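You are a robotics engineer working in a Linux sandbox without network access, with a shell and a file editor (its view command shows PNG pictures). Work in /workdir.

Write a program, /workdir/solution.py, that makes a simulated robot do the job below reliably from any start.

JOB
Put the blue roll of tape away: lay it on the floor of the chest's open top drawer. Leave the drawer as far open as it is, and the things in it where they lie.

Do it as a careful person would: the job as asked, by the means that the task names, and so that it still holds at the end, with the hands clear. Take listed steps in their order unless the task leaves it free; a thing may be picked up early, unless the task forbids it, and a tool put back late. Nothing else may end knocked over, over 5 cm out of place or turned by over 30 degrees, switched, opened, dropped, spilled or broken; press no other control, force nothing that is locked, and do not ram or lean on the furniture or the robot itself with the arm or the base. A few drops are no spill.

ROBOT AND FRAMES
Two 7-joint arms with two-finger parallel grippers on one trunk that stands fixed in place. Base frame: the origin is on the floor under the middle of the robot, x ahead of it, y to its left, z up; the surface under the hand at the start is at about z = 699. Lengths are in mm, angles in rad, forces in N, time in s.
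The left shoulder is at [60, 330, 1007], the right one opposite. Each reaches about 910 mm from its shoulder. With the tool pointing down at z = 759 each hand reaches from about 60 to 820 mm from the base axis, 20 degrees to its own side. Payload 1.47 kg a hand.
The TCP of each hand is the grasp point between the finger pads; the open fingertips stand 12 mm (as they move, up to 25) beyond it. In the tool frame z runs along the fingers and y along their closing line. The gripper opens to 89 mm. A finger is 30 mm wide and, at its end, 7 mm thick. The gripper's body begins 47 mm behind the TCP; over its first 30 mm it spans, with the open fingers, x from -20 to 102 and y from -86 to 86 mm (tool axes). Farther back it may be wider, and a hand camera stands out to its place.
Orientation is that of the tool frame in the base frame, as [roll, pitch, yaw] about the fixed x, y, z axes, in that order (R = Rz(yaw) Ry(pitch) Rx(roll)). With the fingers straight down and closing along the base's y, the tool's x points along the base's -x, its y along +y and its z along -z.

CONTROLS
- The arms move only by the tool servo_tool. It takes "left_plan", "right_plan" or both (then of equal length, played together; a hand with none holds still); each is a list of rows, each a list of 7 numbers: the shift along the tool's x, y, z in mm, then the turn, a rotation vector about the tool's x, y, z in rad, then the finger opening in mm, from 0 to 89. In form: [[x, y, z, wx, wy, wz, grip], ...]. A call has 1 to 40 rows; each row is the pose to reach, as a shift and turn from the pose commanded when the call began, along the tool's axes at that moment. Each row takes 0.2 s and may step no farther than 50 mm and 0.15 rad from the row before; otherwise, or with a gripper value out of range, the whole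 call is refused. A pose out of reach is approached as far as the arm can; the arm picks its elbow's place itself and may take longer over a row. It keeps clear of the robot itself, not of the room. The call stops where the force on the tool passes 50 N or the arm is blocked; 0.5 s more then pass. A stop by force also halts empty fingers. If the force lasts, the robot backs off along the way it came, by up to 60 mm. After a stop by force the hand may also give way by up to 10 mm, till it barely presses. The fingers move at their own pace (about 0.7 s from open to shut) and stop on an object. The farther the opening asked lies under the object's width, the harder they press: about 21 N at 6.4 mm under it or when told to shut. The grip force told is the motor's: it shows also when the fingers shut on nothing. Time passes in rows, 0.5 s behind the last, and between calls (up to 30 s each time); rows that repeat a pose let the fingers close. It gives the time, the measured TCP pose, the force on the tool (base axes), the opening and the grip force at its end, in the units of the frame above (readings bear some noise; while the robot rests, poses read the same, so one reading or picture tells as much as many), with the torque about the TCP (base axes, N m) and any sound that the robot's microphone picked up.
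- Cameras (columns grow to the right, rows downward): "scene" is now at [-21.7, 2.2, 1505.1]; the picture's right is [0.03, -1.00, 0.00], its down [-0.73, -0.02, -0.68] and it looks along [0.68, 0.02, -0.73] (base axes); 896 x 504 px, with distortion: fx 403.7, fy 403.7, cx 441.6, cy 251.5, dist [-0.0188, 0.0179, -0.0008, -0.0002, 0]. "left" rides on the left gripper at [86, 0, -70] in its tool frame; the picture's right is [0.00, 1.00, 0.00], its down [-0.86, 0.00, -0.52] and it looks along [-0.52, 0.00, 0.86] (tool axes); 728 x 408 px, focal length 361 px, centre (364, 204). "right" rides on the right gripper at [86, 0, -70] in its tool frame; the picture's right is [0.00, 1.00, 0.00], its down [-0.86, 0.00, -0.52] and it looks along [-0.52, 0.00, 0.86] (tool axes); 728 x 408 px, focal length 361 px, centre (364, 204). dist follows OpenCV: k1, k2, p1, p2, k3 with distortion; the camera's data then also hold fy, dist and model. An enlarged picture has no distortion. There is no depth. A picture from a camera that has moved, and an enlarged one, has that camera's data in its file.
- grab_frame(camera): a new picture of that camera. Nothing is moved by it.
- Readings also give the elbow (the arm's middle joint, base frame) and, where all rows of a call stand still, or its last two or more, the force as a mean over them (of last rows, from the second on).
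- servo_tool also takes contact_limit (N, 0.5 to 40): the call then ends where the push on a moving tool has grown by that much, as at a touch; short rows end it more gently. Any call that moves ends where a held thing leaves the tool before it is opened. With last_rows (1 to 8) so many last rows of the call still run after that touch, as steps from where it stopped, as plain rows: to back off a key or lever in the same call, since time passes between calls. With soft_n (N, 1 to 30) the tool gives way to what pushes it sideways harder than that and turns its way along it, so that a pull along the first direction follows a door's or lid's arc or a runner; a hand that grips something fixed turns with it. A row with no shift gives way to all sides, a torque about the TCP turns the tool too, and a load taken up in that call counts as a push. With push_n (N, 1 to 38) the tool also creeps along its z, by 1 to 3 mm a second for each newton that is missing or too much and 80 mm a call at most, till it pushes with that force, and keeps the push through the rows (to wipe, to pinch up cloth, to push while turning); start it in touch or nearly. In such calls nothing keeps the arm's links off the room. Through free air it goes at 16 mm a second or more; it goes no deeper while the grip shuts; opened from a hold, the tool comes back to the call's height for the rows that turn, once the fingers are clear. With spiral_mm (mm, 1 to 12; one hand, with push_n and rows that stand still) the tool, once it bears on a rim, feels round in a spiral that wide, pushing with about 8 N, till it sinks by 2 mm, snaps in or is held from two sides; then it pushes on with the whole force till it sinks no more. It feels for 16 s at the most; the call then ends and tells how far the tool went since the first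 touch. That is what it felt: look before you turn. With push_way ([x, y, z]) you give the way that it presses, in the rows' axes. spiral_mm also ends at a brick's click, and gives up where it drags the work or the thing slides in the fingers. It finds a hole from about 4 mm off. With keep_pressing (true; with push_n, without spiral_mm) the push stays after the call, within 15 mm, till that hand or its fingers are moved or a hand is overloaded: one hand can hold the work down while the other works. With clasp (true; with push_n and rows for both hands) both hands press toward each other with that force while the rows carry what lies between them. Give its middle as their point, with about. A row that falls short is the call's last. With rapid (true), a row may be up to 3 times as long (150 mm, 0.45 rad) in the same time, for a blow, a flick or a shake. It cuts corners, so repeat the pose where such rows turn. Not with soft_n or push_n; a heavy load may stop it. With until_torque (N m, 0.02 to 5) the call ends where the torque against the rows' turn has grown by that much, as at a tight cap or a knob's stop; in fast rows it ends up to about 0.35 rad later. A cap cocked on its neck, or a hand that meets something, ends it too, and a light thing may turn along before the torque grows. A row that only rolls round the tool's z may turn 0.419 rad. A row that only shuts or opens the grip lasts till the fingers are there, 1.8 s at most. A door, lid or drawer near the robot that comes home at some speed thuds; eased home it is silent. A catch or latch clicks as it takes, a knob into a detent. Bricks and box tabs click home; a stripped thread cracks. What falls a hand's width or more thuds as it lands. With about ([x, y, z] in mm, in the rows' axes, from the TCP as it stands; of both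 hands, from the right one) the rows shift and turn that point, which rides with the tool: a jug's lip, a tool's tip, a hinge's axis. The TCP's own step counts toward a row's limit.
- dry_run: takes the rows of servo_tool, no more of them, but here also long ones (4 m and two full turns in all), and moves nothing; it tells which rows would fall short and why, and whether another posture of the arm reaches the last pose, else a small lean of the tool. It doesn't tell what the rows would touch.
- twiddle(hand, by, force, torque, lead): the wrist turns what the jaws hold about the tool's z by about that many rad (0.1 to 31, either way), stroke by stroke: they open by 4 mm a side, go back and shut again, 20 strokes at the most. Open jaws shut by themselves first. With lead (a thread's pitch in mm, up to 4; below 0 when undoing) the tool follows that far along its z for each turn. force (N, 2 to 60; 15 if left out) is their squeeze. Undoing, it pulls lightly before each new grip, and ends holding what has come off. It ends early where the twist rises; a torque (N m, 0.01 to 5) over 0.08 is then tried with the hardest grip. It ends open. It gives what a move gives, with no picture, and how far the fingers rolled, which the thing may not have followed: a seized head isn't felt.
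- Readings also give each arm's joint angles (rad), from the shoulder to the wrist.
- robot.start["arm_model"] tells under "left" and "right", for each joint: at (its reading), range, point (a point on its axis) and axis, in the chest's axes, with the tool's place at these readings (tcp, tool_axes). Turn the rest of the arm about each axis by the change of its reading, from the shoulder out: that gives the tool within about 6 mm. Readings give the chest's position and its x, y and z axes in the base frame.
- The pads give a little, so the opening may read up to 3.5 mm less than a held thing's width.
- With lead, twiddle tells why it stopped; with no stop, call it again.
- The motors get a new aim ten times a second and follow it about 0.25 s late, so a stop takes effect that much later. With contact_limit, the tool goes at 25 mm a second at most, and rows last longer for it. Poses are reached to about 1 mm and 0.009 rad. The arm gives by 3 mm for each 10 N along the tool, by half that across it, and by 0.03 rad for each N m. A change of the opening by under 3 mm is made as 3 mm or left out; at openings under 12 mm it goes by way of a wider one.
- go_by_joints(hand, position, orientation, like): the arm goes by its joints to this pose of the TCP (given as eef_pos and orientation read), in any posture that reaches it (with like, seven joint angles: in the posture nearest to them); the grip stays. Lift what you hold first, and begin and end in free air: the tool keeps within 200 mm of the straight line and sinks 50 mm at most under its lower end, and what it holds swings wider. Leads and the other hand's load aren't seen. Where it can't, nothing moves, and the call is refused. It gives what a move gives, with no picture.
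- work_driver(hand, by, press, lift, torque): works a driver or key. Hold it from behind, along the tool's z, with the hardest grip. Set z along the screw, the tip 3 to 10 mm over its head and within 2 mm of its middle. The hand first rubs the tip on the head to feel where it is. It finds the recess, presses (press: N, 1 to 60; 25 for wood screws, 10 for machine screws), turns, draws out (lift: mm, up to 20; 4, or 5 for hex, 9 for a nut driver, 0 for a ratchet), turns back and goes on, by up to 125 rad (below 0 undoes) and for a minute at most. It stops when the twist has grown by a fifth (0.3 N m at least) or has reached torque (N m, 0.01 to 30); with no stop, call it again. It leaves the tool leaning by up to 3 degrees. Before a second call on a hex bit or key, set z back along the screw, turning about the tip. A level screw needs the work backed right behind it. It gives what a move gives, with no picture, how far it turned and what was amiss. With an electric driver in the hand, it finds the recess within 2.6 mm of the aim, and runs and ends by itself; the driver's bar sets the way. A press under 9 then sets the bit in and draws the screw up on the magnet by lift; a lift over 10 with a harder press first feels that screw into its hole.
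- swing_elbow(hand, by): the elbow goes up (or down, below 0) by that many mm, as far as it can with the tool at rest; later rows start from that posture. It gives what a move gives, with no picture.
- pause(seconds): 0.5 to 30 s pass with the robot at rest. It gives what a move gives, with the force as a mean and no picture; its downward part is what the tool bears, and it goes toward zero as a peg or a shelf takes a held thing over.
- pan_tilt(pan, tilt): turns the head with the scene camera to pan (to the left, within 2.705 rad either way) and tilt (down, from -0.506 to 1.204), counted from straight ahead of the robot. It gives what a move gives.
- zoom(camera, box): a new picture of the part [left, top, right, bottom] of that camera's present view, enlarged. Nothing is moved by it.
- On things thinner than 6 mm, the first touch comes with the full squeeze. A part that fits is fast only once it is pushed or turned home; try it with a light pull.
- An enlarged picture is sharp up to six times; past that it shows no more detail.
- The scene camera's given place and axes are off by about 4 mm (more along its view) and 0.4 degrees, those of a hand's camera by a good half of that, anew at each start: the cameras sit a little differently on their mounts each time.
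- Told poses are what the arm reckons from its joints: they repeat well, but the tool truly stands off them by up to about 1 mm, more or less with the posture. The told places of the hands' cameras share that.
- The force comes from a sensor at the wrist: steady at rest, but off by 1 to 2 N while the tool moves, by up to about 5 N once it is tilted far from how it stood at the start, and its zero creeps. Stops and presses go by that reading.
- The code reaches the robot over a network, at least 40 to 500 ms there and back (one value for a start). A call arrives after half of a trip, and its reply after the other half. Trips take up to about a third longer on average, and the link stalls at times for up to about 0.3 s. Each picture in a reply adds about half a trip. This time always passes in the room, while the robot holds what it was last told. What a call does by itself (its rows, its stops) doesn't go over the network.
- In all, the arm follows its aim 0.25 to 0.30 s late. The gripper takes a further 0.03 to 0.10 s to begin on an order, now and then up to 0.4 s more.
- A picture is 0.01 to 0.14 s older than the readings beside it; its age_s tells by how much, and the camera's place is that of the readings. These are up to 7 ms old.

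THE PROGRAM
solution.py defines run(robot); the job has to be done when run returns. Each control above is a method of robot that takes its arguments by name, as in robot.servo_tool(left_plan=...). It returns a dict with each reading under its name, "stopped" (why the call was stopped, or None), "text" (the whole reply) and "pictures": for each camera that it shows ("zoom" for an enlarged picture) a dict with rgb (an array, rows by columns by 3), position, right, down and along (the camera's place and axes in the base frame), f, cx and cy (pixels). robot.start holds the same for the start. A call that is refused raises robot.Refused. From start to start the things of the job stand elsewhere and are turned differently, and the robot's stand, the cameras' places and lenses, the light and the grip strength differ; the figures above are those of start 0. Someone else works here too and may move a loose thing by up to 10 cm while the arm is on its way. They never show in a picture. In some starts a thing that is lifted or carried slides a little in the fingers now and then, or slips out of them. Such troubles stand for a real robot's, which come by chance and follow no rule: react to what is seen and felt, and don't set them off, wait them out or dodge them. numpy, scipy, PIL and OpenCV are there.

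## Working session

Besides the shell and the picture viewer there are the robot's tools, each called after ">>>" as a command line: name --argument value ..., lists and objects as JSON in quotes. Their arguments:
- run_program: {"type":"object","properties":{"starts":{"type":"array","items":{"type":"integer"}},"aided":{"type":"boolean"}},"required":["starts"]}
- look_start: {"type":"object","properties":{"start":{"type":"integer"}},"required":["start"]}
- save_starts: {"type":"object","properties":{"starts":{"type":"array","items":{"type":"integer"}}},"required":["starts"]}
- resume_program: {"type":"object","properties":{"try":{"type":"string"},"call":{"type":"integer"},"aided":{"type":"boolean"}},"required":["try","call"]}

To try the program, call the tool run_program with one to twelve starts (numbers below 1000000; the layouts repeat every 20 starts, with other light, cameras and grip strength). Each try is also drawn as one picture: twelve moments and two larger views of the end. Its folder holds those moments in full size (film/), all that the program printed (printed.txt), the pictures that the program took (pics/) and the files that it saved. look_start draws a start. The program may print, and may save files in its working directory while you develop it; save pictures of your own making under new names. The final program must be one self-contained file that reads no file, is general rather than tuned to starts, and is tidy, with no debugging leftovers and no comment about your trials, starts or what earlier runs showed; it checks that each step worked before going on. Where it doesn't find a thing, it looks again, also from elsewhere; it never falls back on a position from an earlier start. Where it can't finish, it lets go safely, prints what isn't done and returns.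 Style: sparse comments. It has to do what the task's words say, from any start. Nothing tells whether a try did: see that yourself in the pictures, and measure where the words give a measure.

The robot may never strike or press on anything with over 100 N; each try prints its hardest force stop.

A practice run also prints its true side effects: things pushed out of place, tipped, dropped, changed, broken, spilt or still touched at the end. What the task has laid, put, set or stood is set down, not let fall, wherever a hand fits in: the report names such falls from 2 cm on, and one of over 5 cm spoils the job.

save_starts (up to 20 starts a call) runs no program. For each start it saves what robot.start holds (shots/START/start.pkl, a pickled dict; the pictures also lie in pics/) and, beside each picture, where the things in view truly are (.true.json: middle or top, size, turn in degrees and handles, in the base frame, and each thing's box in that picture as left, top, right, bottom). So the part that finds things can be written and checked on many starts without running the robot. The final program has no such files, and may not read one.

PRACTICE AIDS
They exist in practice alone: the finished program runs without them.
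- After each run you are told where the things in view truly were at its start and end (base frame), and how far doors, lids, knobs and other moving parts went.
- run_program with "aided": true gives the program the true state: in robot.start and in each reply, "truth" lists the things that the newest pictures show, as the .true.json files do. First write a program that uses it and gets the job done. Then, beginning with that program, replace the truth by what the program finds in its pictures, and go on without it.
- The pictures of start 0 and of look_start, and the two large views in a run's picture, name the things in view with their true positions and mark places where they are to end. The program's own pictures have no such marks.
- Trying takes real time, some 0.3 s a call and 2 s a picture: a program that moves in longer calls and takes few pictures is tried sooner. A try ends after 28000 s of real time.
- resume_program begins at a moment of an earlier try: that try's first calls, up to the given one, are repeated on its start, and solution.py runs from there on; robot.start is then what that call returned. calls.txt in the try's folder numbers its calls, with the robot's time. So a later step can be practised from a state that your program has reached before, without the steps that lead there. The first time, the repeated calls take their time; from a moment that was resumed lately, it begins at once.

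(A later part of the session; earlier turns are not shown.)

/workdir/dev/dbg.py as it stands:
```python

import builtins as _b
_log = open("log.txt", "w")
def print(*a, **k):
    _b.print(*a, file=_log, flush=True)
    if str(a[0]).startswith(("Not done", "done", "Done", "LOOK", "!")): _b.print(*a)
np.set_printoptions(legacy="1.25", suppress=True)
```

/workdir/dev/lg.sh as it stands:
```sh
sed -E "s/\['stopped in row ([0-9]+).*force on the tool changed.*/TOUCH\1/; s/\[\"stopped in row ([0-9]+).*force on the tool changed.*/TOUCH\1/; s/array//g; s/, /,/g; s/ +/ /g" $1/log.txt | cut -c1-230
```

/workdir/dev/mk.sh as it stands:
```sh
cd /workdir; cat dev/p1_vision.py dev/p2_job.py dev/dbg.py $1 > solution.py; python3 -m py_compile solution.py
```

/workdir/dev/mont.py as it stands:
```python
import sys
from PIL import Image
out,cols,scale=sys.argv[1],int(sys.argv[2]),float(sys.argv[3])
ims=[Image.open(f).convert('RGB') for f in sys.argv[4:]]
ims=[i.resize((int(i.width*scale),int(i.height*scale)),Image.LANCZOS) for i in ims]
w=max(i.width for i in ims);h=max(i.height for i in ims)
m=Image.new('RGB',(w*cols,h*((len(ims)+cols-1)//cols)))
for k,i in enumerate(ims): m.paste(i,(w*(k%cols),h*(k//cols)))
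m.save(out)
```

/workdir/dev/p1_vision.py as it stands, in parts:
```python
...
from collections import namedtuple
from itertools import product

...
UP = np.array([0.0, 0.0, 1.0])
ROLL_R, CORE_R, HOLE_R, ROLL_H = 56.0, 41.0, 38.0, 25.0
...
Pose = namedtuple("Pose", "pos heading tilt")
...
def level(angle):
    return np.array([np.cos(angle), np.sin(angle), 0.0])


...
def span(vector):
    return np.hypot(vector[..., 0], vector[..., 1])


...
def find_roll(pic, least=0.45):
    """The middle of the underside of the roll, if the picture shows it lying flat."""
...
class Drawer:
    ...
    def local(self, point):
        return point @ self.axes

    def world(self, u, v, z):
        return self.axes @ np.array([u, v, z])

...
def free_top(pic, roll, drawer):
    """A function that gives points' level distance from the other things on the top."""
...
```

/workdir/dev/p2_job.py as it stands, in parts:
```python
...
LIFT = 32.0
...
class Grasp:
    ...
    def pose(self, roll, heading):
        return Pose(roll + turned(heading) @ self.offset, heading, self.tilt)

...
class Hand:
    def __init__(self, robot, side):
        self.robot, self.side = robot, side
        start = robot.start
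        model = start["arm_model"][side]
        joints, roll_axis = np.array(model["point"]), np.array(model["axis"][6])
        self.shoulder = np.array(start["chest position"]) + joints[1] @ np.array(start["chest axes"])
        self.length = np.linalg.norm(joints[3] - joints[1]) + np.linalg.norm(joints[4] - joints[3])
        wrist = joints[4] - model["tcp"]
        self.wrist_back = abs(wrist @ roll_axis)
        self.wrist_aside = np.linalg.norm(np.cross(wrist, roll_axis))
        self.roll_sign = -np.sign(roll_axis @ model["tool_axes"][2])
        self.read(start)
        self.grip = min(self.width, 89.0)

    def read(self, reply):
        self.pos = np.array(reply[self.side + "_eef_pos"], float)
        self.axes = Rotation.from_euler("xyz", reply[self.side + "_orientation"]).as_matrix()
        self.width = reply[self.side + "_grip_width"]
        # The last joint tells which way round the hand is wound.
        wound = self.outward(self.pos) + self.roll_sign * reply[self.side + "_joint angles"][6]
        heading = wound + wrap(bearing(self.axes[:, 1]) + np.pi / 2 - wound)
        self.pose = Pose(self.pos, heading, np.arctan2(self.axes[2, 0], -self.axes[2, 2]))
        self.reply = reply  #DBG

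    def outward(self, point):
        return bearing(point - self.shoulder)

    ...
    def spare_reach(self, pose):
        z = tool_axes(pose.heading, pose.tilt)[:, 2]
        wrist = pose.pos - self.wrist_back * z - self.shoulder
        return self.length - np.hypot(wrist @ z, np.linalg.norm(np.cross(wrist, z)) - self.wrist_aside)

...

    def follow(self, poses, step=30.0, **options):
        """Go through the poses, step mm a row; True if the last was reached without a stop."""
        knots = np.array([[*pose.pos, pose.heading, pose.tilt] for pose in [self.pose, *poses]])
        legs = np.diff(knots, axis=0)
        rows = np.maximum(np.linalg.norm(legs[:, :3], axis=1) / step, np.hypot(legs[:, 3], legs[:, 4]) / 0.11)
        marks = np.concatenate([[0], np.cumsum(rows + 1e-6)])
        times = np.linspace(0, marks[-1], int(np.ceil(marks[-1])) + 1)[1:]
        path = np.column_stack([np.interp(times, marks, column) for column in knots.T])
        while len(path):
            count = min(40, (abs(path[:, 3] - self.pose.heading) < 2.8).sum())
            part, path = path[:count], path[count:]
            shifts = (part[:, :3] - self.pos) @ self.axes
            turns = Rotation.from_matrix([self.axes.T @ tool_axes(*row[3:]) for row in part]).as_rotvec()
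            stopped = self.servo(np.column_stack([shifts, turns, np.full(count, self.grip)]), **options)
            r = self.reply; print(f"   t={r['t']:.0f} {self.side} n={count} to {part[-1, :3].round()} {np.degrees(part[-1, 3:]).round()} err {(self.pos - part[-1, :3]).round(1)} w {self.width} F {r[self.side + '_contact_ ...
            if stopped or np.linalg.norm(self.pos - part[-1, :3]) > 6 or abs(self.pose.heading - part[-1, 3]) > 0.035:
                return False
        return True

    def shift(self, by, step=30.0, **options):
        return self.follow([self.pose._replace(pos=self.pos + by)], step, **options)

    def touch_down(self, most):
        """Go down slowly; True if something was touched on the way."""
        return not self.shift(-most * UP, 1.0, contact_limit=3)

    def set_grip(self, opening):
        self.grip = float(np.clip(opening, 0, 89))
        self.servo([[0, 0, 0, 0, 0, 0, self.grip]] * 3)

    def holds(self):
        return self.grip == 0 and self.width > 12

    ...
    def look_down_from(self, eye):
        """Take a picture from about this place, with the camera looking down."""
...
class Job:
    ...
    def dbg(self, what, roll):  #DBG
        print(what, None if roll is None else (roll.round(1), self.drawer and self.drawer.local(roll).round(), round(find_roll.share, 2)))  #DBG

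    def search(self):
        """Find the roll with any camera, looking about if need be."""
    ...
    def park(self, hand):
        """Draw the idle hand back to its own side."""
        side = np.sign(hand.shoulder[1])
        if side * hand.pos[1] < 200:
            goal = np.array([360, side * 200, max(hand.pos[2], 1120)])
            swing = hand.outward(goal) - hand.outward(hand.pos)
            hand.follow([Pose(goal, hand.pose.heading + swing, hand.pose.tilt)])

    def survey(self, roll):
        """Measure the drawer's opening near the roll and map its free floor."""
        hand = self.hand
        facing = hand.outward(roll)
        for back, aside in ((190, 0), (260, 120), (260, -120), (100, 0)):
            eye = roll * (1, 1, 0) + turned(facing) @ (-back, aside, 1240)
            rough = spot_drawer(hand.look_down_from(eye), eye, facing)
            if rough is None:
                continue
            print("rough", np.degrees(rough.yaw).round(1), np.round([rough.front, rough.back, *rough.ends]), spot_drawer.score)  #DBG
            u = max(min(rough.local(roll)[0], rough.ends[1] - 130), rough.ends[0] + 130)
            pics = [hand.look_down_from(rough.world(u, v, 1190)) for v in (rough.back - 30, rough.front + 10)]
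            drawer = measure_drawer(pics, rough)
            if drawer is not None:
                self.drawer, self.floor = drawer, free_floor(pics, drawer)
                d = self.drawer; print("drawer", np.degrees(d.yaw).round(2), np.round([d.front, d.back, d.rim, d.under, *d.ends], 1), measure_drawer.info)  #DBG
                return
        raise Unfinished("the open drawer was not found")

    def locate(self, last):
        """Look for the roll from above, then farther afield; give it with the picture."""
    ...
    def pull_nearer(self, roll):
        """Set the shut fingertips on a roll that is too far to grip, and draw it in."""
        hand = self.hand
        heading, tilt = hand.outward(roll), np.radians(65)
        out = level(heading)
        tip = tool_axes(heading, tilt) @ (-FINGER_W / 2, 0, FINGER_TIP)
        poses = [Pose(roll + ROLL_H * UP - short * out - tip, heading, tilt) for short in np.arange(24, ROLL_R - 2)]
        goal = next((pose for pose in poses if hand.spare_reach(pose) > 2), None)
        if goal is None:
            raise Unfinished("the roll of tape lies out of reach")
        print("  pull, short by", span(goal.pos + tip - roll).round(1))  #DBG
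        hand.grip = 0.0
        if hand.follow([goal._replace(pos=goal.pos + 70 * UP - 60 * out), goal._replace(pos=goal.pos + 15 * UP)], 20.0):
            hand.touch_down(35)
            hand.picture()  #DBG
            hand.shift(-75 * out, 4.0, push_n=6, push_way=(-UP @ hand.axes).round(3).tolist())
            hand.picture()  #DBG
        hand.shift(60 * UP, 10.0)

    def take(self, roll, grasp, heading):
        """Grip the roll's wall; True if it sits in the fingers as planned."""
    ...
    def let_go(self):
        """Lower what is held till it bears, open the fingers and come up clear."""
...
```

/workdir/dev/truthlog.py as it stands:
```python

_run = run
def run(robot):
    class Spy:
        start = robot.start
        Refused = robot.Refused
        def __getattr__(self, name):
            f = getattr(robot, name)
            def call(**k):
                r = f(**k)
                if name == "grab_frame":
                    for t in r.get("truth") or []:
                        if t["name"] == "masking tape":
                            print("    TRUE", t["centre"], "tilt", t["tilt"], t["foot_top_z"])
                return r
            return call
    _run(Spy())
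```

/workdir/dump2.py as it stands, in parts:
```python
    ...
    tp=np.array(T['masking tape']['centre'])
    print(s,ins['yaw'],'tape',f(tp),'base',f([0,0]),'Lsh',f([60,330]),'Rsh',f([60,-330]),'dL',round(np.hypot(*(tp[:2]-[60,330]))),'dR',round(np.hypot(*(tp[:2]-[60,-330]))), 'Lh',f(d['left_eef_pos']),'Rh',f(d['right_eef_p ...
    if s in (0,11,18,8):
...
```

```bash
cd /workdir && python3 - <<'E'
s=open('dev/p2_job.py').read()
s=s.replace('''        self.roll_sign = -np.sign(roll_axis @ model["tool_axes"][2])
''','''        self.roll_sign = -np.sign(roll_axis @ model["tool_axes"][2])
        self.swing_sign = np.sign(model["axis"][0][2])
''')
s=s.replace('''        self.axes = Rotation.from_euler("xyz", reply[self.side + "_orientation"]).as_matrix()
        self.width = reply[self.side + "_grip_width"]
''','''        self.orientation = reply[self.side + "_orientation"]
        self.axes = Rotation.from_euler("xyz", self.orientation).as_matrix()
        self.width = reply[self.side + "_grip_width"]
        self.joints = reply[self.side + "_joint angles"]
''')
s=s.replace('self.roll_sign * reply[self.side + "_joint angles"][6]','self.roll_sign * self.joints[6]')
old=s[s.index("    def follow(self"):s.index("        while len(path):")]
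new='''    def rows_through(self, poses, step):
        """Rows of (x, y, z, heading, tilt), shorter where the arm is nearly straight."""
        knots = np.array([[*pose.pos, pose.heading, pose.tilt] for pose in [self.pose, *poses]])
        knots = np.vstack([knots[0], *(np.linspace(a, b, 11)[1:] for a, b in zip(knots, knots[1:]))])
        bends = [np.sqrt(8 * max(1, self.spare_reach(Pose(knot[:3], *knot[3:]))) / self.length) for knot in knots]
        legs = np.diff(knots, axis=0)
        rows = np.max([np.linalg.norm(legs[:, :3], axis=1) / step, np.hypot(legs[:, 3], legs[:, 4]) / 0.11,
                       abs(np.diff(bends)) / 0.12], axis=0)
        marks = np.concatenate([[0], np.cumsum(rows + 1e-6)])
        times = np.linspace(0, marks[-1], int(np.ceil(marks[-1])) + 1)[1:]
        return np.column_stack([np.interp(times, marks, column) for column in knots.T])

    def follow(self, poses, step=30.0, **options):
        """Go through the poses, step mm a row; True if the last was reached without a stop."""
        path = self.rows_through(poses, step)
'''
s=s.replace(old,new)
s=s.replace('''    def set_grip(self''','''    def ease_shoulder(self):
        """Unwind a shoulder that has turned far round, as that would cramp a long reach."""
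        ahead = self.swing_sign * self.outward(self.pos)
        if abs(self.joints[0] - ahead) > 1.0:
            like = [float(ahead), 0.0, 0.0, self.joints[3], 0.0, *self.joints[5:]]
            with suppress(self.robot.Refused):
                self.read(self.robot.go_by_joints(hand=self.side, position=self.pos.tolist(),
                                                  orientation=self.orientation, like=like))
            print("! eased", np.round(like, 1), np.round(self.joints, 1), self.pos, self.reply["t"])  #DBG

    def set_grip(self''')
s=s.replace('''            print("rough"''','''            hand.ease_shoulder()
            print("rough"''')
s=s.replace("hand.spare_reach(pose) > 2), None)","hand.spare_reach(pose) > 3), None)")
s=s.replace('''        poses = [Pose(roll + ROLL_H * UP - short * out - tip, heading, tilt) for short in np.arange(24, ROLL_R - 2)]
        goal = next((pose for pose in poses if hand.spare_reach(pose) > 3), None)
''','''        poses = [Pose(roll + ROLL_H * UP - short * out - tip, heading, tilt) for short in np.arange(24, ROLL_R - 2)]
        goal = next((pose for spare in (10, 3) for pose in poses if hand.spare_reach(pose) > spare), None)
''')
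open('dev/p2_job.py','w').write(s)
E
sed -i 's/^from itertools import product/from contextlib import suppress\nfrom itertools import product/' dev/p1_vision.py
cat > dev/exp.py <<'E'

def _run(robot):
    job = Job(robot)
    roll = job.search()
    job.hand, idle = sorted(job.hands, key=lambda hand: span(roll - hand.shoulder))
    job.park(idle)
    job.survey(roll)
    hand = job.hand
    roll, pic = job.locate(roll)
    for az in (4, 5, 4.5):
        heading, tilt = hand.outward(roll) - np.radians(az + 2), np.radians(65)
        d = 1000
        while hand.spare_reach(Pose(hand.shoulder * (1, 1, 0) + d * level(heading) + 940 * UP, heading, tilt)) < 3: d -= 0.5
        goal = Pose(hand.shoulder * (1, 1, 0) + d * level(heading) + 940 * UP, heading, tilt)
        hand.grip = 0.0
        print("stretch", d, hand.follow([goal._replace(pos=goal.pos + 70 * UP - 60 * level(heading)), goal._replace(pos=goal.pos + 15 * UP)], 20.0))
        print(hand.touch_down(20), hand.pos - goal.pos, np.degrees(hand.pose.tilt))
        hand.shift(-60 * level(heading) + 50 * UP)
E
cat dev/truthlog.py dev/exp.py > /tmp/x.py; sh dev/mk.sh /tmp/x.py
```

```text
(no output)
```

>>> run_program --starts '[33,35]' --aided true

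```text
start 33: the program ran to its end; ended at 51 s after 20 calls; force stops 0; side effects: none; picture: runs/012_start33/film.png
truly, at the start (base frame, mm): masking tape middle [919.0, 230.0, 872.0], turned 61.0 degrees; top chest drawer inside top [754.0, -200.0, 699.0], turned -90.0 degrees; ink-blotted card middle [772.0, 30.0, 861.0], turned -88.0 degrees; pen middle [621.0, -36.0, 704.0], turned -76.0 degrees; index card middle [820.0, -150.0, 861.0], turned -85.0 degrees
truly, at the end (base frame, mm): masking tape middle [919.0, 230.0, 872.0], turned 61.0 degrees; top chest drawer inside top [754.0, -200.0, 699.0], turned -90.0 degrees; ink pad middle [900.0, 30.0, 868.0], turned -90.0 degrees; ink-blotted card middle [772.0, 30.0, 861.0], turned -88.0 degrees; rubber stamp middle [1060.0, 30.0, 899.0], turned -90.0 degrees; water bottle middle [1080.0, 250.0, 966.0], turned 0.0 degrees; lid middle [1080.0, 250.0, 1070.0], turned 0.0 degrees; pen middle [796.0, 122.0, 704.0], turned -87.0 degrees; index card middle [820.0, -150.0, 861.0], turned -85.0 degrees; index card middle [950.0, -150.0, 861.0], turned -94.0 degrees; stapler arm middle [1100.0, -151.0, 901.0], turned to -0.0 degrees (shut 0.0, open 9.0); stapler middle [1100.0, -150.0, 876.0], turned -90.0 degrees; marker pen middle [833.0, -191.0, 708.0], turned -110.0 degrees
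truly, parts that move: stapler arm turns from 0 (shut) to 9 (open) degrees: -0 at the start, -0 to -0 on the way, -0 at the end
! eased [0.1 0.  0.  1.6 0.  0.9 0.2] [ 0.   0.1  0.1  1.6 -0.   0.8  0. ] [ 683.   251.9 1136. ] 13.4

start 35: the program ran to its end; ended at 50 s after 20 calls; force stops 0; side effects: none; picture: runs/012_start35/film.png
truly, at the start (base frame, mm): masking tape middle [939.0, 223.0, 872.0], turned 9.0 degrees; top chest drawer inside top [754.0, -250.0, 699.0], turned -90.0 degrees; ink-blotted card middle [772.0, -20.0, 861.0], turned -88.0 degrees
truly, at the end (base frame, mm): masking tape middle [939.0, 223.0, 872.0], turned 9.0 degrees; top chest drawer inside top [754.0, -250.0, 699.0], turned -90.0 degrees; ink pad middle [900.0, -20.0, 868.0], turned -90.0 degrees; water bottle middle [1080.0, 200.0, 966.0], turned 0.0 degrees; ink-blotted card middle [772.0, -20.0, 861.0], turned -88.0 degrees; lid middle [1080.0, 200.0, 1070.0], turned 0.0 degrees; rubber stamp middle [1060.0, -20.0, 899.0], turned -90.0 degrees; pen middle [796.0, 72.0, 704.0], turned -87.0 degrees; index card middle [820.0, -200.0, 861.0], turned -85.0 degrees; index card middle [950.0, -200.0, 861.0], turned -94.0 degrees; stapler arm middle [1100.0, -201.0, 901.0], turned to -0.0 degrees (shut 0.0, open 9.0); stapler middle [1100.0, -200.0, 876.0], turned -90.0 degrees
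truly, parts that move: stapler arm turns from 0 (shut) to 9 (open) degrees: -0 at the start, -0 to -0 on the way, -0 at the end
! eased [0.1 0.  0.  1.5 0.  0.9 0.2] [-0.   0.2  0.1  1.6 -0.   0.9  0. ] [ 699.1  250.9 1136.4] 14.6
```

```bash
cd /workdir && for d in runs/011_*; do sh dev/lg.sh $d | cut -c1-170; done
```

```text
sed: can't read runs/011_*/log.txt: No such file or directory
```

```bash
cd /workdir && for d in runs/012_*; do sh dev/lg.sh $d | cut -c1-150; done; ls runs/012_start33/film; python3 dev/mont.py /tmp/m.png 3 0.6 $(ls runs/012_start33/film/* | head -6)
```

```text
search (([907.5,224.2,871.7]),None,0.77)
 t=2 right n=7 to [ 360. -200. 1120.] [168. -0.] err [ 0. 0.1 -0.5] w 88.8 F [0.3,0.0,-0.2] q [0.4,-0.5,0.0,2.1,0.0,1.6,-2.5] el 1290 spare 211 
 t=8 left n=25 to [ 650. 253. 1130.] [-26. 28.] err [-0.6 -0.3 -0.4] w 88.8 F [0.6,-0.4,0.4] q [2.0,-0.2,-1.9,1.7,-0.0,0.9,-0.3] el 1294 spare 129 
 t=10 left n=3 to [ 682. 252. 1136.] [-7. 31.] err [ 1.2 -0.2 0.5] w 88.8 F [0.8,-0.1,0.2] q [2.3,-0.2,-2.0,1.6,-0.3,0.9,0.2] el 1287 spare 119 
 TRUE [919.0,230.0,872.0] tilt 0 [860.0,885.0]
! eased [0.1 0. 0. 1.6 0. 0.9 0.2] [ 0. 0.1 0.1 1.6 -0. 0.8 0. ] [ 683. 251.9 1136. ] 13.4
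rough -90.1 [ 556. 715. -293. 155.] 476.14447
 t=15 left n=4 to [ 649. 171. 1086.] [-15. 31.] err [-0.9 0.4 0.2] w 88.8 F [1.1,-0.3,0.5] q [0.1,0.1,0.2,1.8,-0.0,0.7,0.0] el 1297 spare 161 
 TRUE [919.0,230.0,872.0] tilt 0 [860.0,885.0]
 t=17 left n=4 to [ 531. 173. 1086.] [-18. 31.] err [ 0.2 0.1 -0. ] w 88.8 F [1.0,-0.1,0.4] q [0.1,-0.3,0.2,2.2,0.1,0.7,-0.1] el 1301 spare 254 
 TRUE [919.0,230.0,872.0] tilt 0 [860.0,885.0]
drawer -90.02 [ 548.5 720.2 804.1 842.7 -293.6 244.4] ([69,75,75,47],0.25)
 t=20 left n=12 to [ 849. 232. 1101.] [-7. 41.] err [ 0.7 -1.5 1. ] w 88.8 F [1.3,0.0,0.5] q [0.1,0.7,0.1,1.0,-0.1,0.8,0.0] el 1198 spare 27 
 TRUE [919.0,230.0,872.0] tilt 0 [860.0,885.0]
locate (([917.5,229.8,863.5]),([-230., 917., 863.]),1.0)
 t=24 left n=13 to [939. 133. 955.] [-13. 65.] err [ 0.3 -1. 0.8] w 0.0 F [2.7,-0.5,0.4] q [0.2,1.3,0.1,0.6,-0.1,0.1,0.1] el 1033 spare 4 
stretch 900.5 True
 t=29 left n=21 to [939. 132. 936.] [-13. 65.] err [-0.2 0.2 -0.5] w 0.0 F [2.4,-0.5,0.4] q [0.2,1.3,0.1,0.6,-0.1,0.1,0.1] el 1020 spare 3 
False [ 0.13659138 -0.84852056 -4.7 ] 65.08814678853612
 t=31 left n=6 to [880. 145. 985.] [-13. 65.] err [-0.3 0.1 -0.8] w 0.0 F [2.6,-0.7,0.2] q [0.2,0.9,-0.0,1.3,-0.2,-0.2,0.2] el 1152 spare 64 
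 t=34 left n=8 to [935. 117. 955.] [-14. 65.] err [0.4 0.6 1.2] w 0.0 F [2.3,-0.9,0.6] q [0.2,1.3,0.0,0.6,-0.1,0.1,0.1] el 1033 spare 4 
stretch 900.5 True
 t=38 left n=21 to [935. 118. 936.] [-14. 65.] err [-0.1 -0.3 -0.8] w 0.0 F [2.8,-0.6,0.7] q [0.2,1.3,0.0,0.6,-0.1,0.1,0.1] el 1021 spare 3 
False [ 0.31814955 0.25443708 -4.6 ] 65.0881467885361
 t=41 left n=6 to [877. 132. 985.] [-13. 65.] err [-0.7 0.1 0.7] w 0.0 F [2.6,-0.4,0.1] q [0.2,0.9,-0.0,1.3,-0.1,-0.2,0.2] el 1153 spare 64 
 t=43 left n=7 to [937. 125. 955.] [-13. 65.] err [ 0.6 -0.7 -0.5] w 0.0 F [2.5,-0.7,0.2] q [0.2,1.3,0.1,0.6,-0.1,0.1,0.1] el 1031 spare 3 
stretch 900.5 True
 t=48 left n=21 to [937. 124. 934.] [-13. 65.] err [ 0.1 0.2 -0.2] w 0.0 F [2.7,-0.7,0.3] q [0.2,1.4,0.1,0.6,-0.1,0.1,0.1] el 1017 spare 2 
False [ 0.69398438 -0.48922795 -5.7 ] 64.91626016309611
 t=51 left n=6 to [879. 138. 984.] [-13. 65.] err [ 0.7 -1.4 -0.5] w 0.0 F [2.6,-0.6,0.2] q [0.2,0.9,-0.0,1.3,-0.2,-0.2,0.2] el 1151 spare 62 
search (([924.9,222.2,876.2]),None,0.74)
 t=2 right n=6 to [ 360. -200. 1143.] [171. 0.] err [ 0.2 -0.2 0.2] w 88.8 F [0.3,0.6,0.0] q [0.4,-0.5,0.0,2.0,0.0,1.6,-2.6] el 1292 spare 191 
 t=8 left n=25 to [ 662. 255. 1136.] [-26. 28.] err [-0.4 -0.1 -0.9] w 88.8 F [-0.6,-0.2,0.2] q [2.1,-0.2,-1.9,1.6,-0.1,1.0,-0.3] el 1288 spare 116 
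 t=10 left n=3 to [ 699. 250. 1136.] [-7. 31.] err [0.2 0.7 0.7] w 88.8 F [-0.2,-0.1,0.3] q [2.4,-0.3,-2.1,1.5,-0.4,0.9,0.2] el 1279 spare 105 
 TRUE [939.0,223.0,872.0] tilt 0 [860.0,885.0]
! eased [0.1 0. 0. 1.5 0. 0.9 0.2] [-0. 0.2 0.1 1.6 -0. 0.9 0. ] [ 699.1 250.9 1136.4] 14.6
rough -91.1 [ 557. 719. -255. 147.] 406.9908
 t=16 left n=5 to [ 656. 124. 1086.] [-19. 31.] err [ 0.6 -0.6 0.6] w 88.8 F [0.1,-0.1,0.0] q [0.1,0.1,0.2,1.8,-0.1,0.7,0.0] el 1291 spare 142 
 TRUE [939.0,223.0,872.0] tilt 0 [860.0,885.0]
 t=18 left n=5 to [ 535. 128. 1086.] [-23. 31.] err [-0.7 0.5 -0.3] w 88.8 F [0.1,-0.3,0.6] q [0.1,-0.3,0.2,2.2,0.1,0.7,-0.1] el 1303 spare 241 
 TRUE [939.0,223.0,872.0] tilt 0 [860.0,885.0]
drawer -90.07 [ 551.2 723.7 798.4 836.6 -240.6 305.4] ([59,67,67,45],0.3)
 t=22 left n=13 to [ 860. 230. 1100.] [-7. 43.] err [ 0.2 0.9 -0.8] w 88.8 F [0.1,-0.2,0.2] q [0.1,0.7,0.1,1.0,-0.1,0.7,0.0] el 1191 spare 25 
 TRUE [939.0,223.0,872.0] tilt 0 [860.0,885.0]
locate (([941.9,219.3,861.2]),([-220., 942., 861.]),1.0)
 t=25 left n=13 to [937. 125. 955.] [-13. 65.] err [ 0.4 -0.2 1.5] w 0.0 F [0.0,-0.5,0.7] q [0.2,1.3,0.0,0.6,-0.1,0.1,0.1] el 1033 spare 4 
stretch 900.5 True
 t=30 left n=21 to [937. 125. 936.] [-13. 65.] err [-0.2 0.4 -0.2] w 0.0 F [0.0,-0.5,0.9] q [0.2,1.3,0.0,0.6,-0.1,0.1,0.1] el 1020 spare 3 
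False [ 0.20379343 0.22502996 -3.7 ] 65.3173289478833
 t=32 left n=6 to [879. 139. 986.] [-13. 65.] err [ 0.2 -0.4 -0.2] w 0.0 F [-0.1,-0.6,0.8] q [0.2,0.9,-0.0,1.3,-0.1,-0.2,0.2] el 1152 spare 64 
 t=35 left n=8 to [933. 110. 955.] [-14. 65.] err [ 0. -0.3 0.3] w 0.0 F [0.1,-0.5,0.8] q [0.2,1.3,0.1,0.6,-0.1,0.1,0.1] el 1034 spare 4 
stretch 900.5 True
 t=40 left n=21 to [933. 110. 935.] [-14. 65.] err [-0.1 -0.2 0.3] w 0.0 F [0.1,-0.7,0.8] q [0.2,1.4,0.0,0.6,-0.1,0.1,0.1] el 1020 spare 3 
False [-0.08796136 -0.50221688 -4.4 ] 65.31766109587764
 t=42 left n=6 to [875. 124. 986.] [-14. 65.] err [ 0.8 1. -0.2] w 0.0 F [0.1,-0.7,0.8] q [0.2,0.9,-0.0,1.3,-0.1,-0.2,0.2] el 1152 spare 64 
 t=44 left n=7 to [935. 117. 955.] [-14. 65.] err [-0.4 -0.8 0.7] w 0.0 F [0.3,-1.0,0.9] q [0.2,1.3,0.0,0.6,-0.1,0.1,0.1] el 1035 spare 4 
stretch 900.5 True
 t=48 left n=21 to [935. 117. 936.] [-13. 65.] err [-0.2 0.1 -0.6] w 0.0 F [0.3,-0.4,0.6] q [0.2,1.3,0.0,0.6,-0.1,0.1,0.1] el 1021 spare 3 
False [-0.57540416 -0.73050327 -4.9 ] 64.9738912498908
 t=50 left n=6 to [876. 131. 985.] [-13. 65.] err [ 0.3 0.4 -0.7] w 0.0 F [0.2,-0.5,0.9] q [0.2,0.9,-0.0,1.3,-0.1,-0.2,0.2] el 1153 spare 64 
00_0s.png
01_8s.png
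02_8s.png
03_13s.png
04_20s.png
05_20s.png
06_29s.png
07_29s.png
08_39s.png
09_48s.png
10_48s.png
11_51s.png
```

View /workdir/runs/012_start33/film.png

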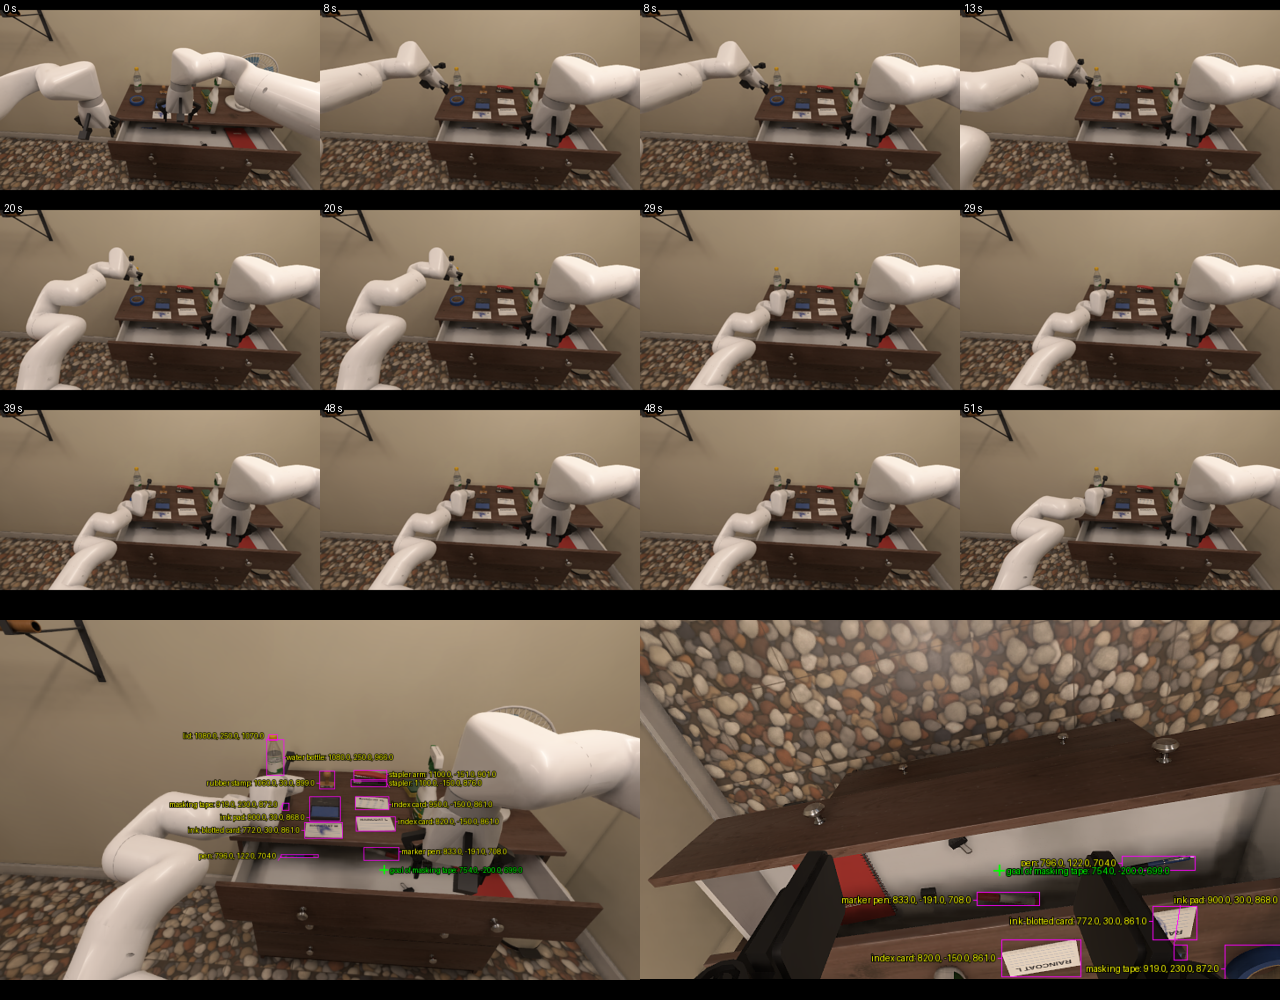

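```bash
cd /workdir && cat > dev/exp.py <<'E'

def _run(robot):
    job = Job(robot)
    roll = job.search()
    job.hand, idle = sorted(job.hands, key=lambda hand: span(roll - hand.shoulder))
    job.park(idle)
    job.survey(roll)
    hand, d = job.hand, job.drawer
    rng = np.random.default_rng(int(abs(robot.start["left_eef_pos"][0]) * 10))
    for _ in range(5):
        roll, pic = job.locate(roll)
        plan = job.plan(roll, free_top(pic, roll, d))
        if job.take(roll, plan.grasp, plan.heading):
            _, grasp, _, way, end_heading = plan
            start, heading = grasp.roll(hand.pose) + LIFT * UP, hand.pose.heading
            dv = rng.uniform(-58, -2)
            s1 = (d.back + dv - d.local(start)[1]) / (d.local(way[0])[1] - d.local(start)[1])
            across = [grasp.pose(start + share * (way[0] - start), heading + share ** 2 * (end_heading - heading)) for share in np.linspace(0, s1, 9)]
            hand.follow(across, 18.0)
            held = hand.holds()
            hand.set_grip(60)
            robot.pause(seconds=2)
            print("! dropped at", round(dv), held)
            job.let_go()
            u = d.local(way[0])[0]
            for v, z in ((d.back - 30, 1190), (d.front + 10, 1190), (d.front - 130, 1130)):
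                job.dbg("look", find_roll(hand.look_down_from(d.world(u, v, z))))
            return
E
cat dev/truthlog.py dev/exp.py > /tmp/x.py; sh dev/mk.sh /tmp/x.py
```

```text
(no output)
```

>>> run_program --starts '[1,3,4,6,10,11,17,18,21,24,30,26]' --aided true

```text
start 1: the program ran to its end; ended at 46 s after 28 calls; force stops 0; side effects: masking tape was dropped, not set down; masking tape was let fall 13 cm into its place; picture: runs/013_start1/film.png
truly, at the start (base frame, mm): masking tape middle [766.0, 203.0, 872.0], turned -88.0 degrees; top chest drawer inside top [754.0, -200.0, 699.0], turned -90.0 degrees
truly, at the end (base frame, mm): masking tape middle [624.0, 230.0, 712.0], turned -135.0 degrees; top chest drawer inside top [754.0, -200.0, 699.0], turned -90.0 degrees; ink-blotted card middle [772.0, 30.0, 861.0], turned -88.0 degrees
! dropped at -13 True

start 3: the program ran to its end; ended at 53 s after 28 calls; force stops 0; side effects: masking tape was dropped, not set down; masking tape was let fall 12 cm into its place; picture: runs/013_start3/film.png
truly, at the start (base frame, mm): masking tape middle [819.0, 395.0, 872.0], turned 105.0 degrees; top chest drawer inside top [754.0, -100.0, 699.0], turned -90.0 degrees; ink-blotted card middle [772.0, 130.0, 861.0], turned -88.0 degrees; pen middle [621.0, 64.0, 704.0], turned -76.0 degrees; index card middle [820.0, -50.0, 861.0], turned -85.0 degrees; top chest drawer middle [690.0, -100.0, 730.0], slid to 200.0 (shut 0.0, open 373.0); binder clip middle [670.0, -159.0, 708.0], turned -65.0 degrees
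truly, at the end (base frame, mm): masking tape middle [670.0, 317.0, 755.0], turned 106.0 degrees; top chest drawer inside top [754.0, -100.0, 699.0], turned -90.0 degrees
truly, parts that move: top chest drawer slides from 0 (shut) to 373 (open) mm: 200 at the start, 200 to 200 on the way, 200 at the end
! dropped at -24 True

start 4: the program ran to its end; ended at 47 s after 32 calls; force stops 0; side effects: masking tape was dropped, not set down; masking tape was let fall 16 cm into its place; picture: runs/013_start4/film.png
truly, at the start (base frame, mm): masking tape middle [777.0, 129.0, 872.0], turned 22.0 degrees; top chest drawer inside top [754.0, -250.0, 699.0], turned -90.0 degrees
truly, at the end (base frame, mm): 
! dropped at -12 True

start 6: the program ran to its end; ended at 62 s after 40 calls; force stops 0; side effects: masking tape was dropped, not set down; masking tape was let fall 18 cm into its place; picture: runs/013_start6/film.png
truly, at the start (base frame, mm): masking tape middle [816.0, -428.0, 872.0], turned 157.0 degrees; top chest drawer inside top [392.0, -674.0, 699.0], turned -135.0 degrees; ink-blotted card middle [567.0, -524.0, 861.0], turned -133.0 degrees; index card middle [474.0, -686.0, 861.0], turned -130.0 degrees; spray bottle middle [382.0, -834.0, 995.0], turned 135.0 degrees; ink pad middle [658.0, -615.0, 868.0], turned -135.0 degrees; index card middle [566.0, -778.0, 861.0], turned -139.0 degrees
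truly, at the end (base frame, mm): 
! dropped at -9 True

start 10: the program ran to its end; ended at 51 s after 28 calls; force stops 0; side effects: masking tape was dropped, not set down; masking tape was let fall 18 cm into its place; picture: runs/013_start10/film.png
truly, at the start (base frame, mm): masking tape middle [765.0, 401.0, 872.0], turned 96.0 degrees; top chest drawer inside top [704.0, -50.0, 699.0], turned -90.0 degrees; ink-blotted card middle [722.0, 180.0, 861.0], turned -88.0 degrees; pen middle [571.0, 114.0, 704.0], turned -76.0 degrees; index card middle [770.0, 0.0, 861.0], turned -85.0 degrees; top chest drawer middle [640.0, -50.0, 730.0], slid to 200.0 (shut 0.0, open 373.0)
truly, at the end (base frame, mm): masking tape middle [576.0, 377.0, 712.0], turned 38.0 degrees; top chest drawer inside top [704.0, -50.0, 699.0], turned -90.0 degrees; ink-blotted card middle [722.0, 180.0, 861.0], turned -88.0 degrees; pen middle [571.0, 114.0, 704.0], turned -76.0 degrees
truly, parts that move: top chest drawer slides from 0 (shut) to 373 (open) mm: 200 at the start, 200 to 200 on the way, 200 at the end
! dropped at -47 True

start 11: the program ran to its end; ended at 43 s after 28 calls; force stops 0; side effects: masking tape was dropped, not set down; masking tape was let fall 18 cm into its place; picture: runs/013_start11/film.png
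truly, at the start (base frame, mm): masking tape middle [732.0, -487.0, 872.0], turned -122.0 degrees; top chest drawer inside top [392.0, -674.0, 699.0], turned -135.0 degrees; ink-blotted card middle [567.0, -524.0, 861.0], turned -133.0 degrees; index card middle [474.0, -686.0, 861.0], turned -130.0 degrees; spray bottle middle [382.0, -834.0, 995.0], turned 135.0 degrees; ink pad middle [658.0, -615.0, 868.0], turned -135.0 degrees; top chest drawer middle [347.0, -629.0, 730.0], slid to 200.0 (shut 0.0, open 373.0); pen middle [414.0, -465.0, 704.0], turned -121.0 degrees; index card middle [566.0, -778.0, 861.0], turned -139.0 degrees; marker pen middle [454.0, -724.0, 708.0], turned -155.0 degrees; pen middle [649.0, -476.0, 704.0], turned -132.0 degrees
truly, at the end (base frame, mm): masking tape middle [573.0, -337.0, 712.0], turned -138.0 degrees; top chest drawer inside top [392.0, -674.0, 699.0], turned -135.0 degrees; ink-blotted card middle [567.0, -524.0, 861.0], turned -133.0 degrees; pen middle [414.0, -465.0, 704.0], turned -121.0 degrees
truly, parts that move: top chest drawer slides from 0 (shut) to 373 (open) mm: 200 at the start, 200 to 200.1 on the way, 200.1 at the end
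! dropped at -43 True

start 17: the program ran to its end; ended at 51 s after 34 calls; force stops 0; side effects: none; picture: runs/013_start17/film.png
truly, at the start (base frame, mm): masking tape middle [486.0, 692.0, 872.0], turned 122.0 degrees; top chest drawer inside top [710.0, 356.0, 699.0], turned -45.0 degrees; ink-blotted card middle [560.0, 532.0, 861.0], turned -43.0 degrees; ink pad middle [650.0, 622.0, 868.0], turned -45.0 degrees; index card middle [721.0, 438.0, 861.0], turned -40.0 degrees; pen middle [500.0, 378.0, 704.0], turned -31.0 degrees; pen middle [512.0, 613.0, 704.0], turned -42.0 degrees
truly, at the end (base frame, mm): masking tape middle [519.0, 395.0, 755.0], turned -44.0 degrees; top chest drawer inside top [710.0, 356.0, 699.0], turned -45.0 degrees; ink-blotted card middle [560.0, 532.0, 861.0], turned -43.0 degrees; pen middle [500.0, 378.0, 704.0], turned -31.0 degrees; index card middle [721.0, 438.0, 861.0], turned -40.0 degrees; top chest drawer middle [665.0, 311.0, 730.0], slid to 200.0 (shut 0.0, open 373.0)
truly, parts that move: top chest drawer slides from 0 (shut) to 373 (open) mm: 200 at the start, 200 to 200 on the way, 200 at the end
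! dropped at -47 True

start 18: the program ran to its end; ended at 46 s after 27 calls; force stops 0; side effects: masking tape was dropped, not set down; masking tape was let fall 15 cm into its place; picture: runs/013_start18/film.png
truly, at the start (base frame, mm): masking tape middle [503.0, 561.0, 872.0], turned -111.0 degrees; top chest drawer inside top [816.0, 179.0, 699.0], turned -45.0 degrees; ink-blotted card middle [666.0, 355.0, 861.0], turned -43.0 degrees; ink pad middle [757.0, 445.0, 868.0], turned -45.0 degrees; water bottle middle [728.0, 728.0, 966.0], turned 45.0 degrees; pen middle [618.0, 436.0, 704.0], turned -42.0 degrees
truly, at the end (base frame, mm): masking tape middle [498.0, 382.0, 755.0], turned 149.0 degrees; top chest drawer inside top [816.0, 179.0, 699.0], turned -45.0 degrees; ink-blotted card middle [666.0, 355.0, 861.0], turned -43.0 degrees; pen middle [606.0, 201.0, 704.0], turned -31.0 degrees
truly, parts that move: top chest drawer slides from 0 (shut) to 373 (open) mm: 200 at the start, 200 to 200 on the way, 200 at the end
! dropped at -39 True

start 21: the program ran to its end; ended at 50 s after 32 calls; force stops 0; side effects: masking tape was dropped, not set down; masking tape was let fall 16 cm into its place; picture: runs/013_start21/film.png
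truly, at the start (base frame, mm): masking tape middle [766.0, 203.0, 872.0], turned -88.0 degrees; top chest drawer inside top [754.0, -200.0, 699.0], turned -90.0 degrees
truly, at the end (base frame, mm): masking tape middle [619.0, 226.0, 712.0], turned 76.0 degrees; top chest drawer inside top [754.0, -200.0, 699.0], turned -90.0 degrees
truly, parts that move: stapler arm turns from 0 (shut) to 9 (open) degrees: -0 at the start, -0 to -0 on the way, -0 at the end
! dropped at -15 True

start 24: the program ran to its end; ended at 45 s after 28 calls; force stops 0; side effects: masking tape was dropped, not set down; masking tape was let fall 16 cm into its place; picture: runs/013_start24/film.png
truly, at the start (base frame, mm): masking tape middle [777.0, 129.0, 872.0], turned 22.0 degrees; top chest drawer inside top [754.0, -250.0, 699.0], turned -90.0 degrees
truly, at the end (base frame, mm): masking tape middle [625.0, 136.0, 712.0], turned 170.0 degrees; top chest drawer inside top [754.0, -250.0, 699.0], turned -90.0 degrees
! dropped at -3 True

start 30: the program ran to its end; ended at 66 s after 40 calls; force stops 0; side effects: masking tape was dropped, not set down; masking tape was let fall 17 cm into its place; picture: runs/013_start30/film.png
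truly, at the start (base frame, mm): masking tape middle [765.0, 401.0, 872.0], turned 96.0 degrees; top chest drawer inside top [704.0, -50.0, 699.0], turned -90.0 degrees
truly, at the end (base frame, mm): 
! dropped at -12 True

start 26: the program ran to its end; ended at 47 s after 28 calls; force stops 0; side effects: masking tape was dropped, not set down; masking tape was let fall 16 cm into its place; picture: runs/013_start26/film.png
truly, at the start (base frame, mm): masking tape middle [816.0, -428.0, 872.0], turned 157.0 degrees; top chest drawer inside top [392.0, -674.0, 699.0], turned -135.0 degrees; index card middle [474.0, -686.0, 861.0], turned -130.0 degrees; ink-blotted card middle [567.0, -524.0, 861.0], turned -133.0 degrees; spray bottle middle [382.0, -834.0, 995.0], turned 135.0 degrees; ink pad middle [658.0, -615.0, 868.0], turned -135.0 degrees; top chest drawer middle [347.0, -629.0, 730.0], slid to 200.0 (shut 0.0, open 373.0); index card middle [566.0, -778.0, 861.0], turned -139.0 degrees; pen middle [414.0, -465.0, 704.0], turned -121.0 degrees; binder clip middle [291.0, -657.0, 708.0], turned -110.0 degrees; marker pen middle [454.0, -724.0, 708.0], turned -155.0 degrees
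truly, at the end (base frame, mm): masking tape middle [588.0, -348.0, 712.0], turned -174.0 degrees; ink-blotted card middle [567.0, -524.0, 861.0], turned -133.0 degrees; pen middle [414.0, -465.0, 704.0], turned -121.0 degrees
truly, parts that move: top chest drawer slides from 0 (shut) to 373 (open) mm: 200 at the start, 200 to 200 on the way, 200 at the end
! dropped at -28 True
```

```bash
cd /workdir && for d in runs/013_*; do echo $d; sh dev/lg.sh $d | sed -n '/dropped/,$p' | grep -v "t=" | awk '!s[$0]++' | cut -c1-150; done; python3 dev/mont.py /tmp/m.png 3 0.65 $(for d in runs/013_*; do ls $d/pics/*.png | tail -2 | head -1; done)
```

```text
runs/013_start1
! dropped at -13 True
 TRUE [624.0,230.0,712.0] tilt 180 [699.0,724.0]
look (([624.4,228.6,702.4]),([-226., 625., 702.]),1.0)
look (([623.1,229.4,701.8]),([-227., 624., 702.]),1.0)
look (([623. ,230. ,700.9]),([-227., 624., 701.]),0.68)
runs/013_start10
! dropped at -47 True
 TRUE [576.0,377.0,712.0] tilt 180 [699.0,724.0]
look (([576.1,377.8,700.3]),([-377., 577., 700.]),1.0)
look (([574.4,378.1,698.2]),([-377., 575., 698.]),1.0)
look (([573.9,377.3,698.2]),([-376., 575., 698.]),0.58)
runs/013_start11
! dropped at -43 True
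 TRUE [573.0,-337.0,712.0] tilt 180 [699.0,724.0]
look (([ 571.4,-340.6, 706.4]),([-163., 645., 706.]),1.0)
look (([ 571.4,-340.1, 707.5]),([-163., 645., 708.]),1.0)
look (([ 571.8,-339.5, 707.8]),([-164., 645., 708.]),0.87)
runs/013_start17
! dropped at -47 True
 TRUE [519.0,395.0,755.0] tilt 90 [694.0,817.0]
look None
runs/013_start18
! dropped at -39 True
 TRUE [498.0,382.0,755.0] tilt 90 [676.0,835.0]
look None
runs/013_start21
! dropped at -15 True
 TRUE [619.0,226.0,712.0] tilt 180 [699.0,724.0]
look (([618.4,224.4,701. ]),([-224., 619., 701.]),1.0)
look (([617.6,225. ,700.6]),([-225., 618., 701.]),1.0)
look (([617.5,225.5,699.7]),([-225., 618., 700.]),0.63)
runs/013_start24
! dropped at -3 True
 TRUE [625.0,136.0,712.0] tilt 180 [699.0,724.0]
look (([625. ,137.4,696.8]),([-138., 625., 697.]),1.0)
look (([624.5,137.1,696.2]),([-137., 624., 696.]),1.0)
look (([623.9,137.2,696.4]),([-137., 624., 696.]),0.53)
runs/013_start26
! dropped at -28 True
 TRUE [588.0,-348.0,712.0] tilt 180 [699.0,724.0]
look (([ 588.3,-347.1, 694.2]),([-169., 662., 694.]),1.0)
look (([ 587.9,-346.1, 696.1]),([-170., 661., 696.]),1.0)
look (([ 587.2,-345.4, 696.1]),([-170., 660., 696.]),1.0)
runs/013_start3
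! dropped at -24 True
 TRUE [670.0,317.0,755.0] tilt 90 [694.0,816.0]
look None
runs/013_start30
! dropped at -12 True
look (([592.1,382.5,697.7]),([-382., 592., 698.]),1.0)
look (([591.1,382.3,697.2]),([-382., 591., 697.]),1.0)
look (([590.7,382.2,697.7]),([-382., 591., 698.]),0.91)
runs/013_start4
! dropped at -12 True
look (([619.2,165.8,700.1]),([-164., 620., 700.]),1.0)
look (([618.1,166.3,698.3]),([-165., 619., 698.]),1.0)
look (([618.8,166.5,697.9]),([-165., 619., 698.]),0.63)
runs/013_start6
! dropped at -9 True
look (([ 564.4,-319.6, 700.1]),([-169., 626., 700.]),1.0)
look (([ 564.9,-318.9, 699.3]),([-170., 626., 699.]),1.0)
look (([ 566.8,-318.1, 699.3]),([-172., 627., 699.]),0.66)
```

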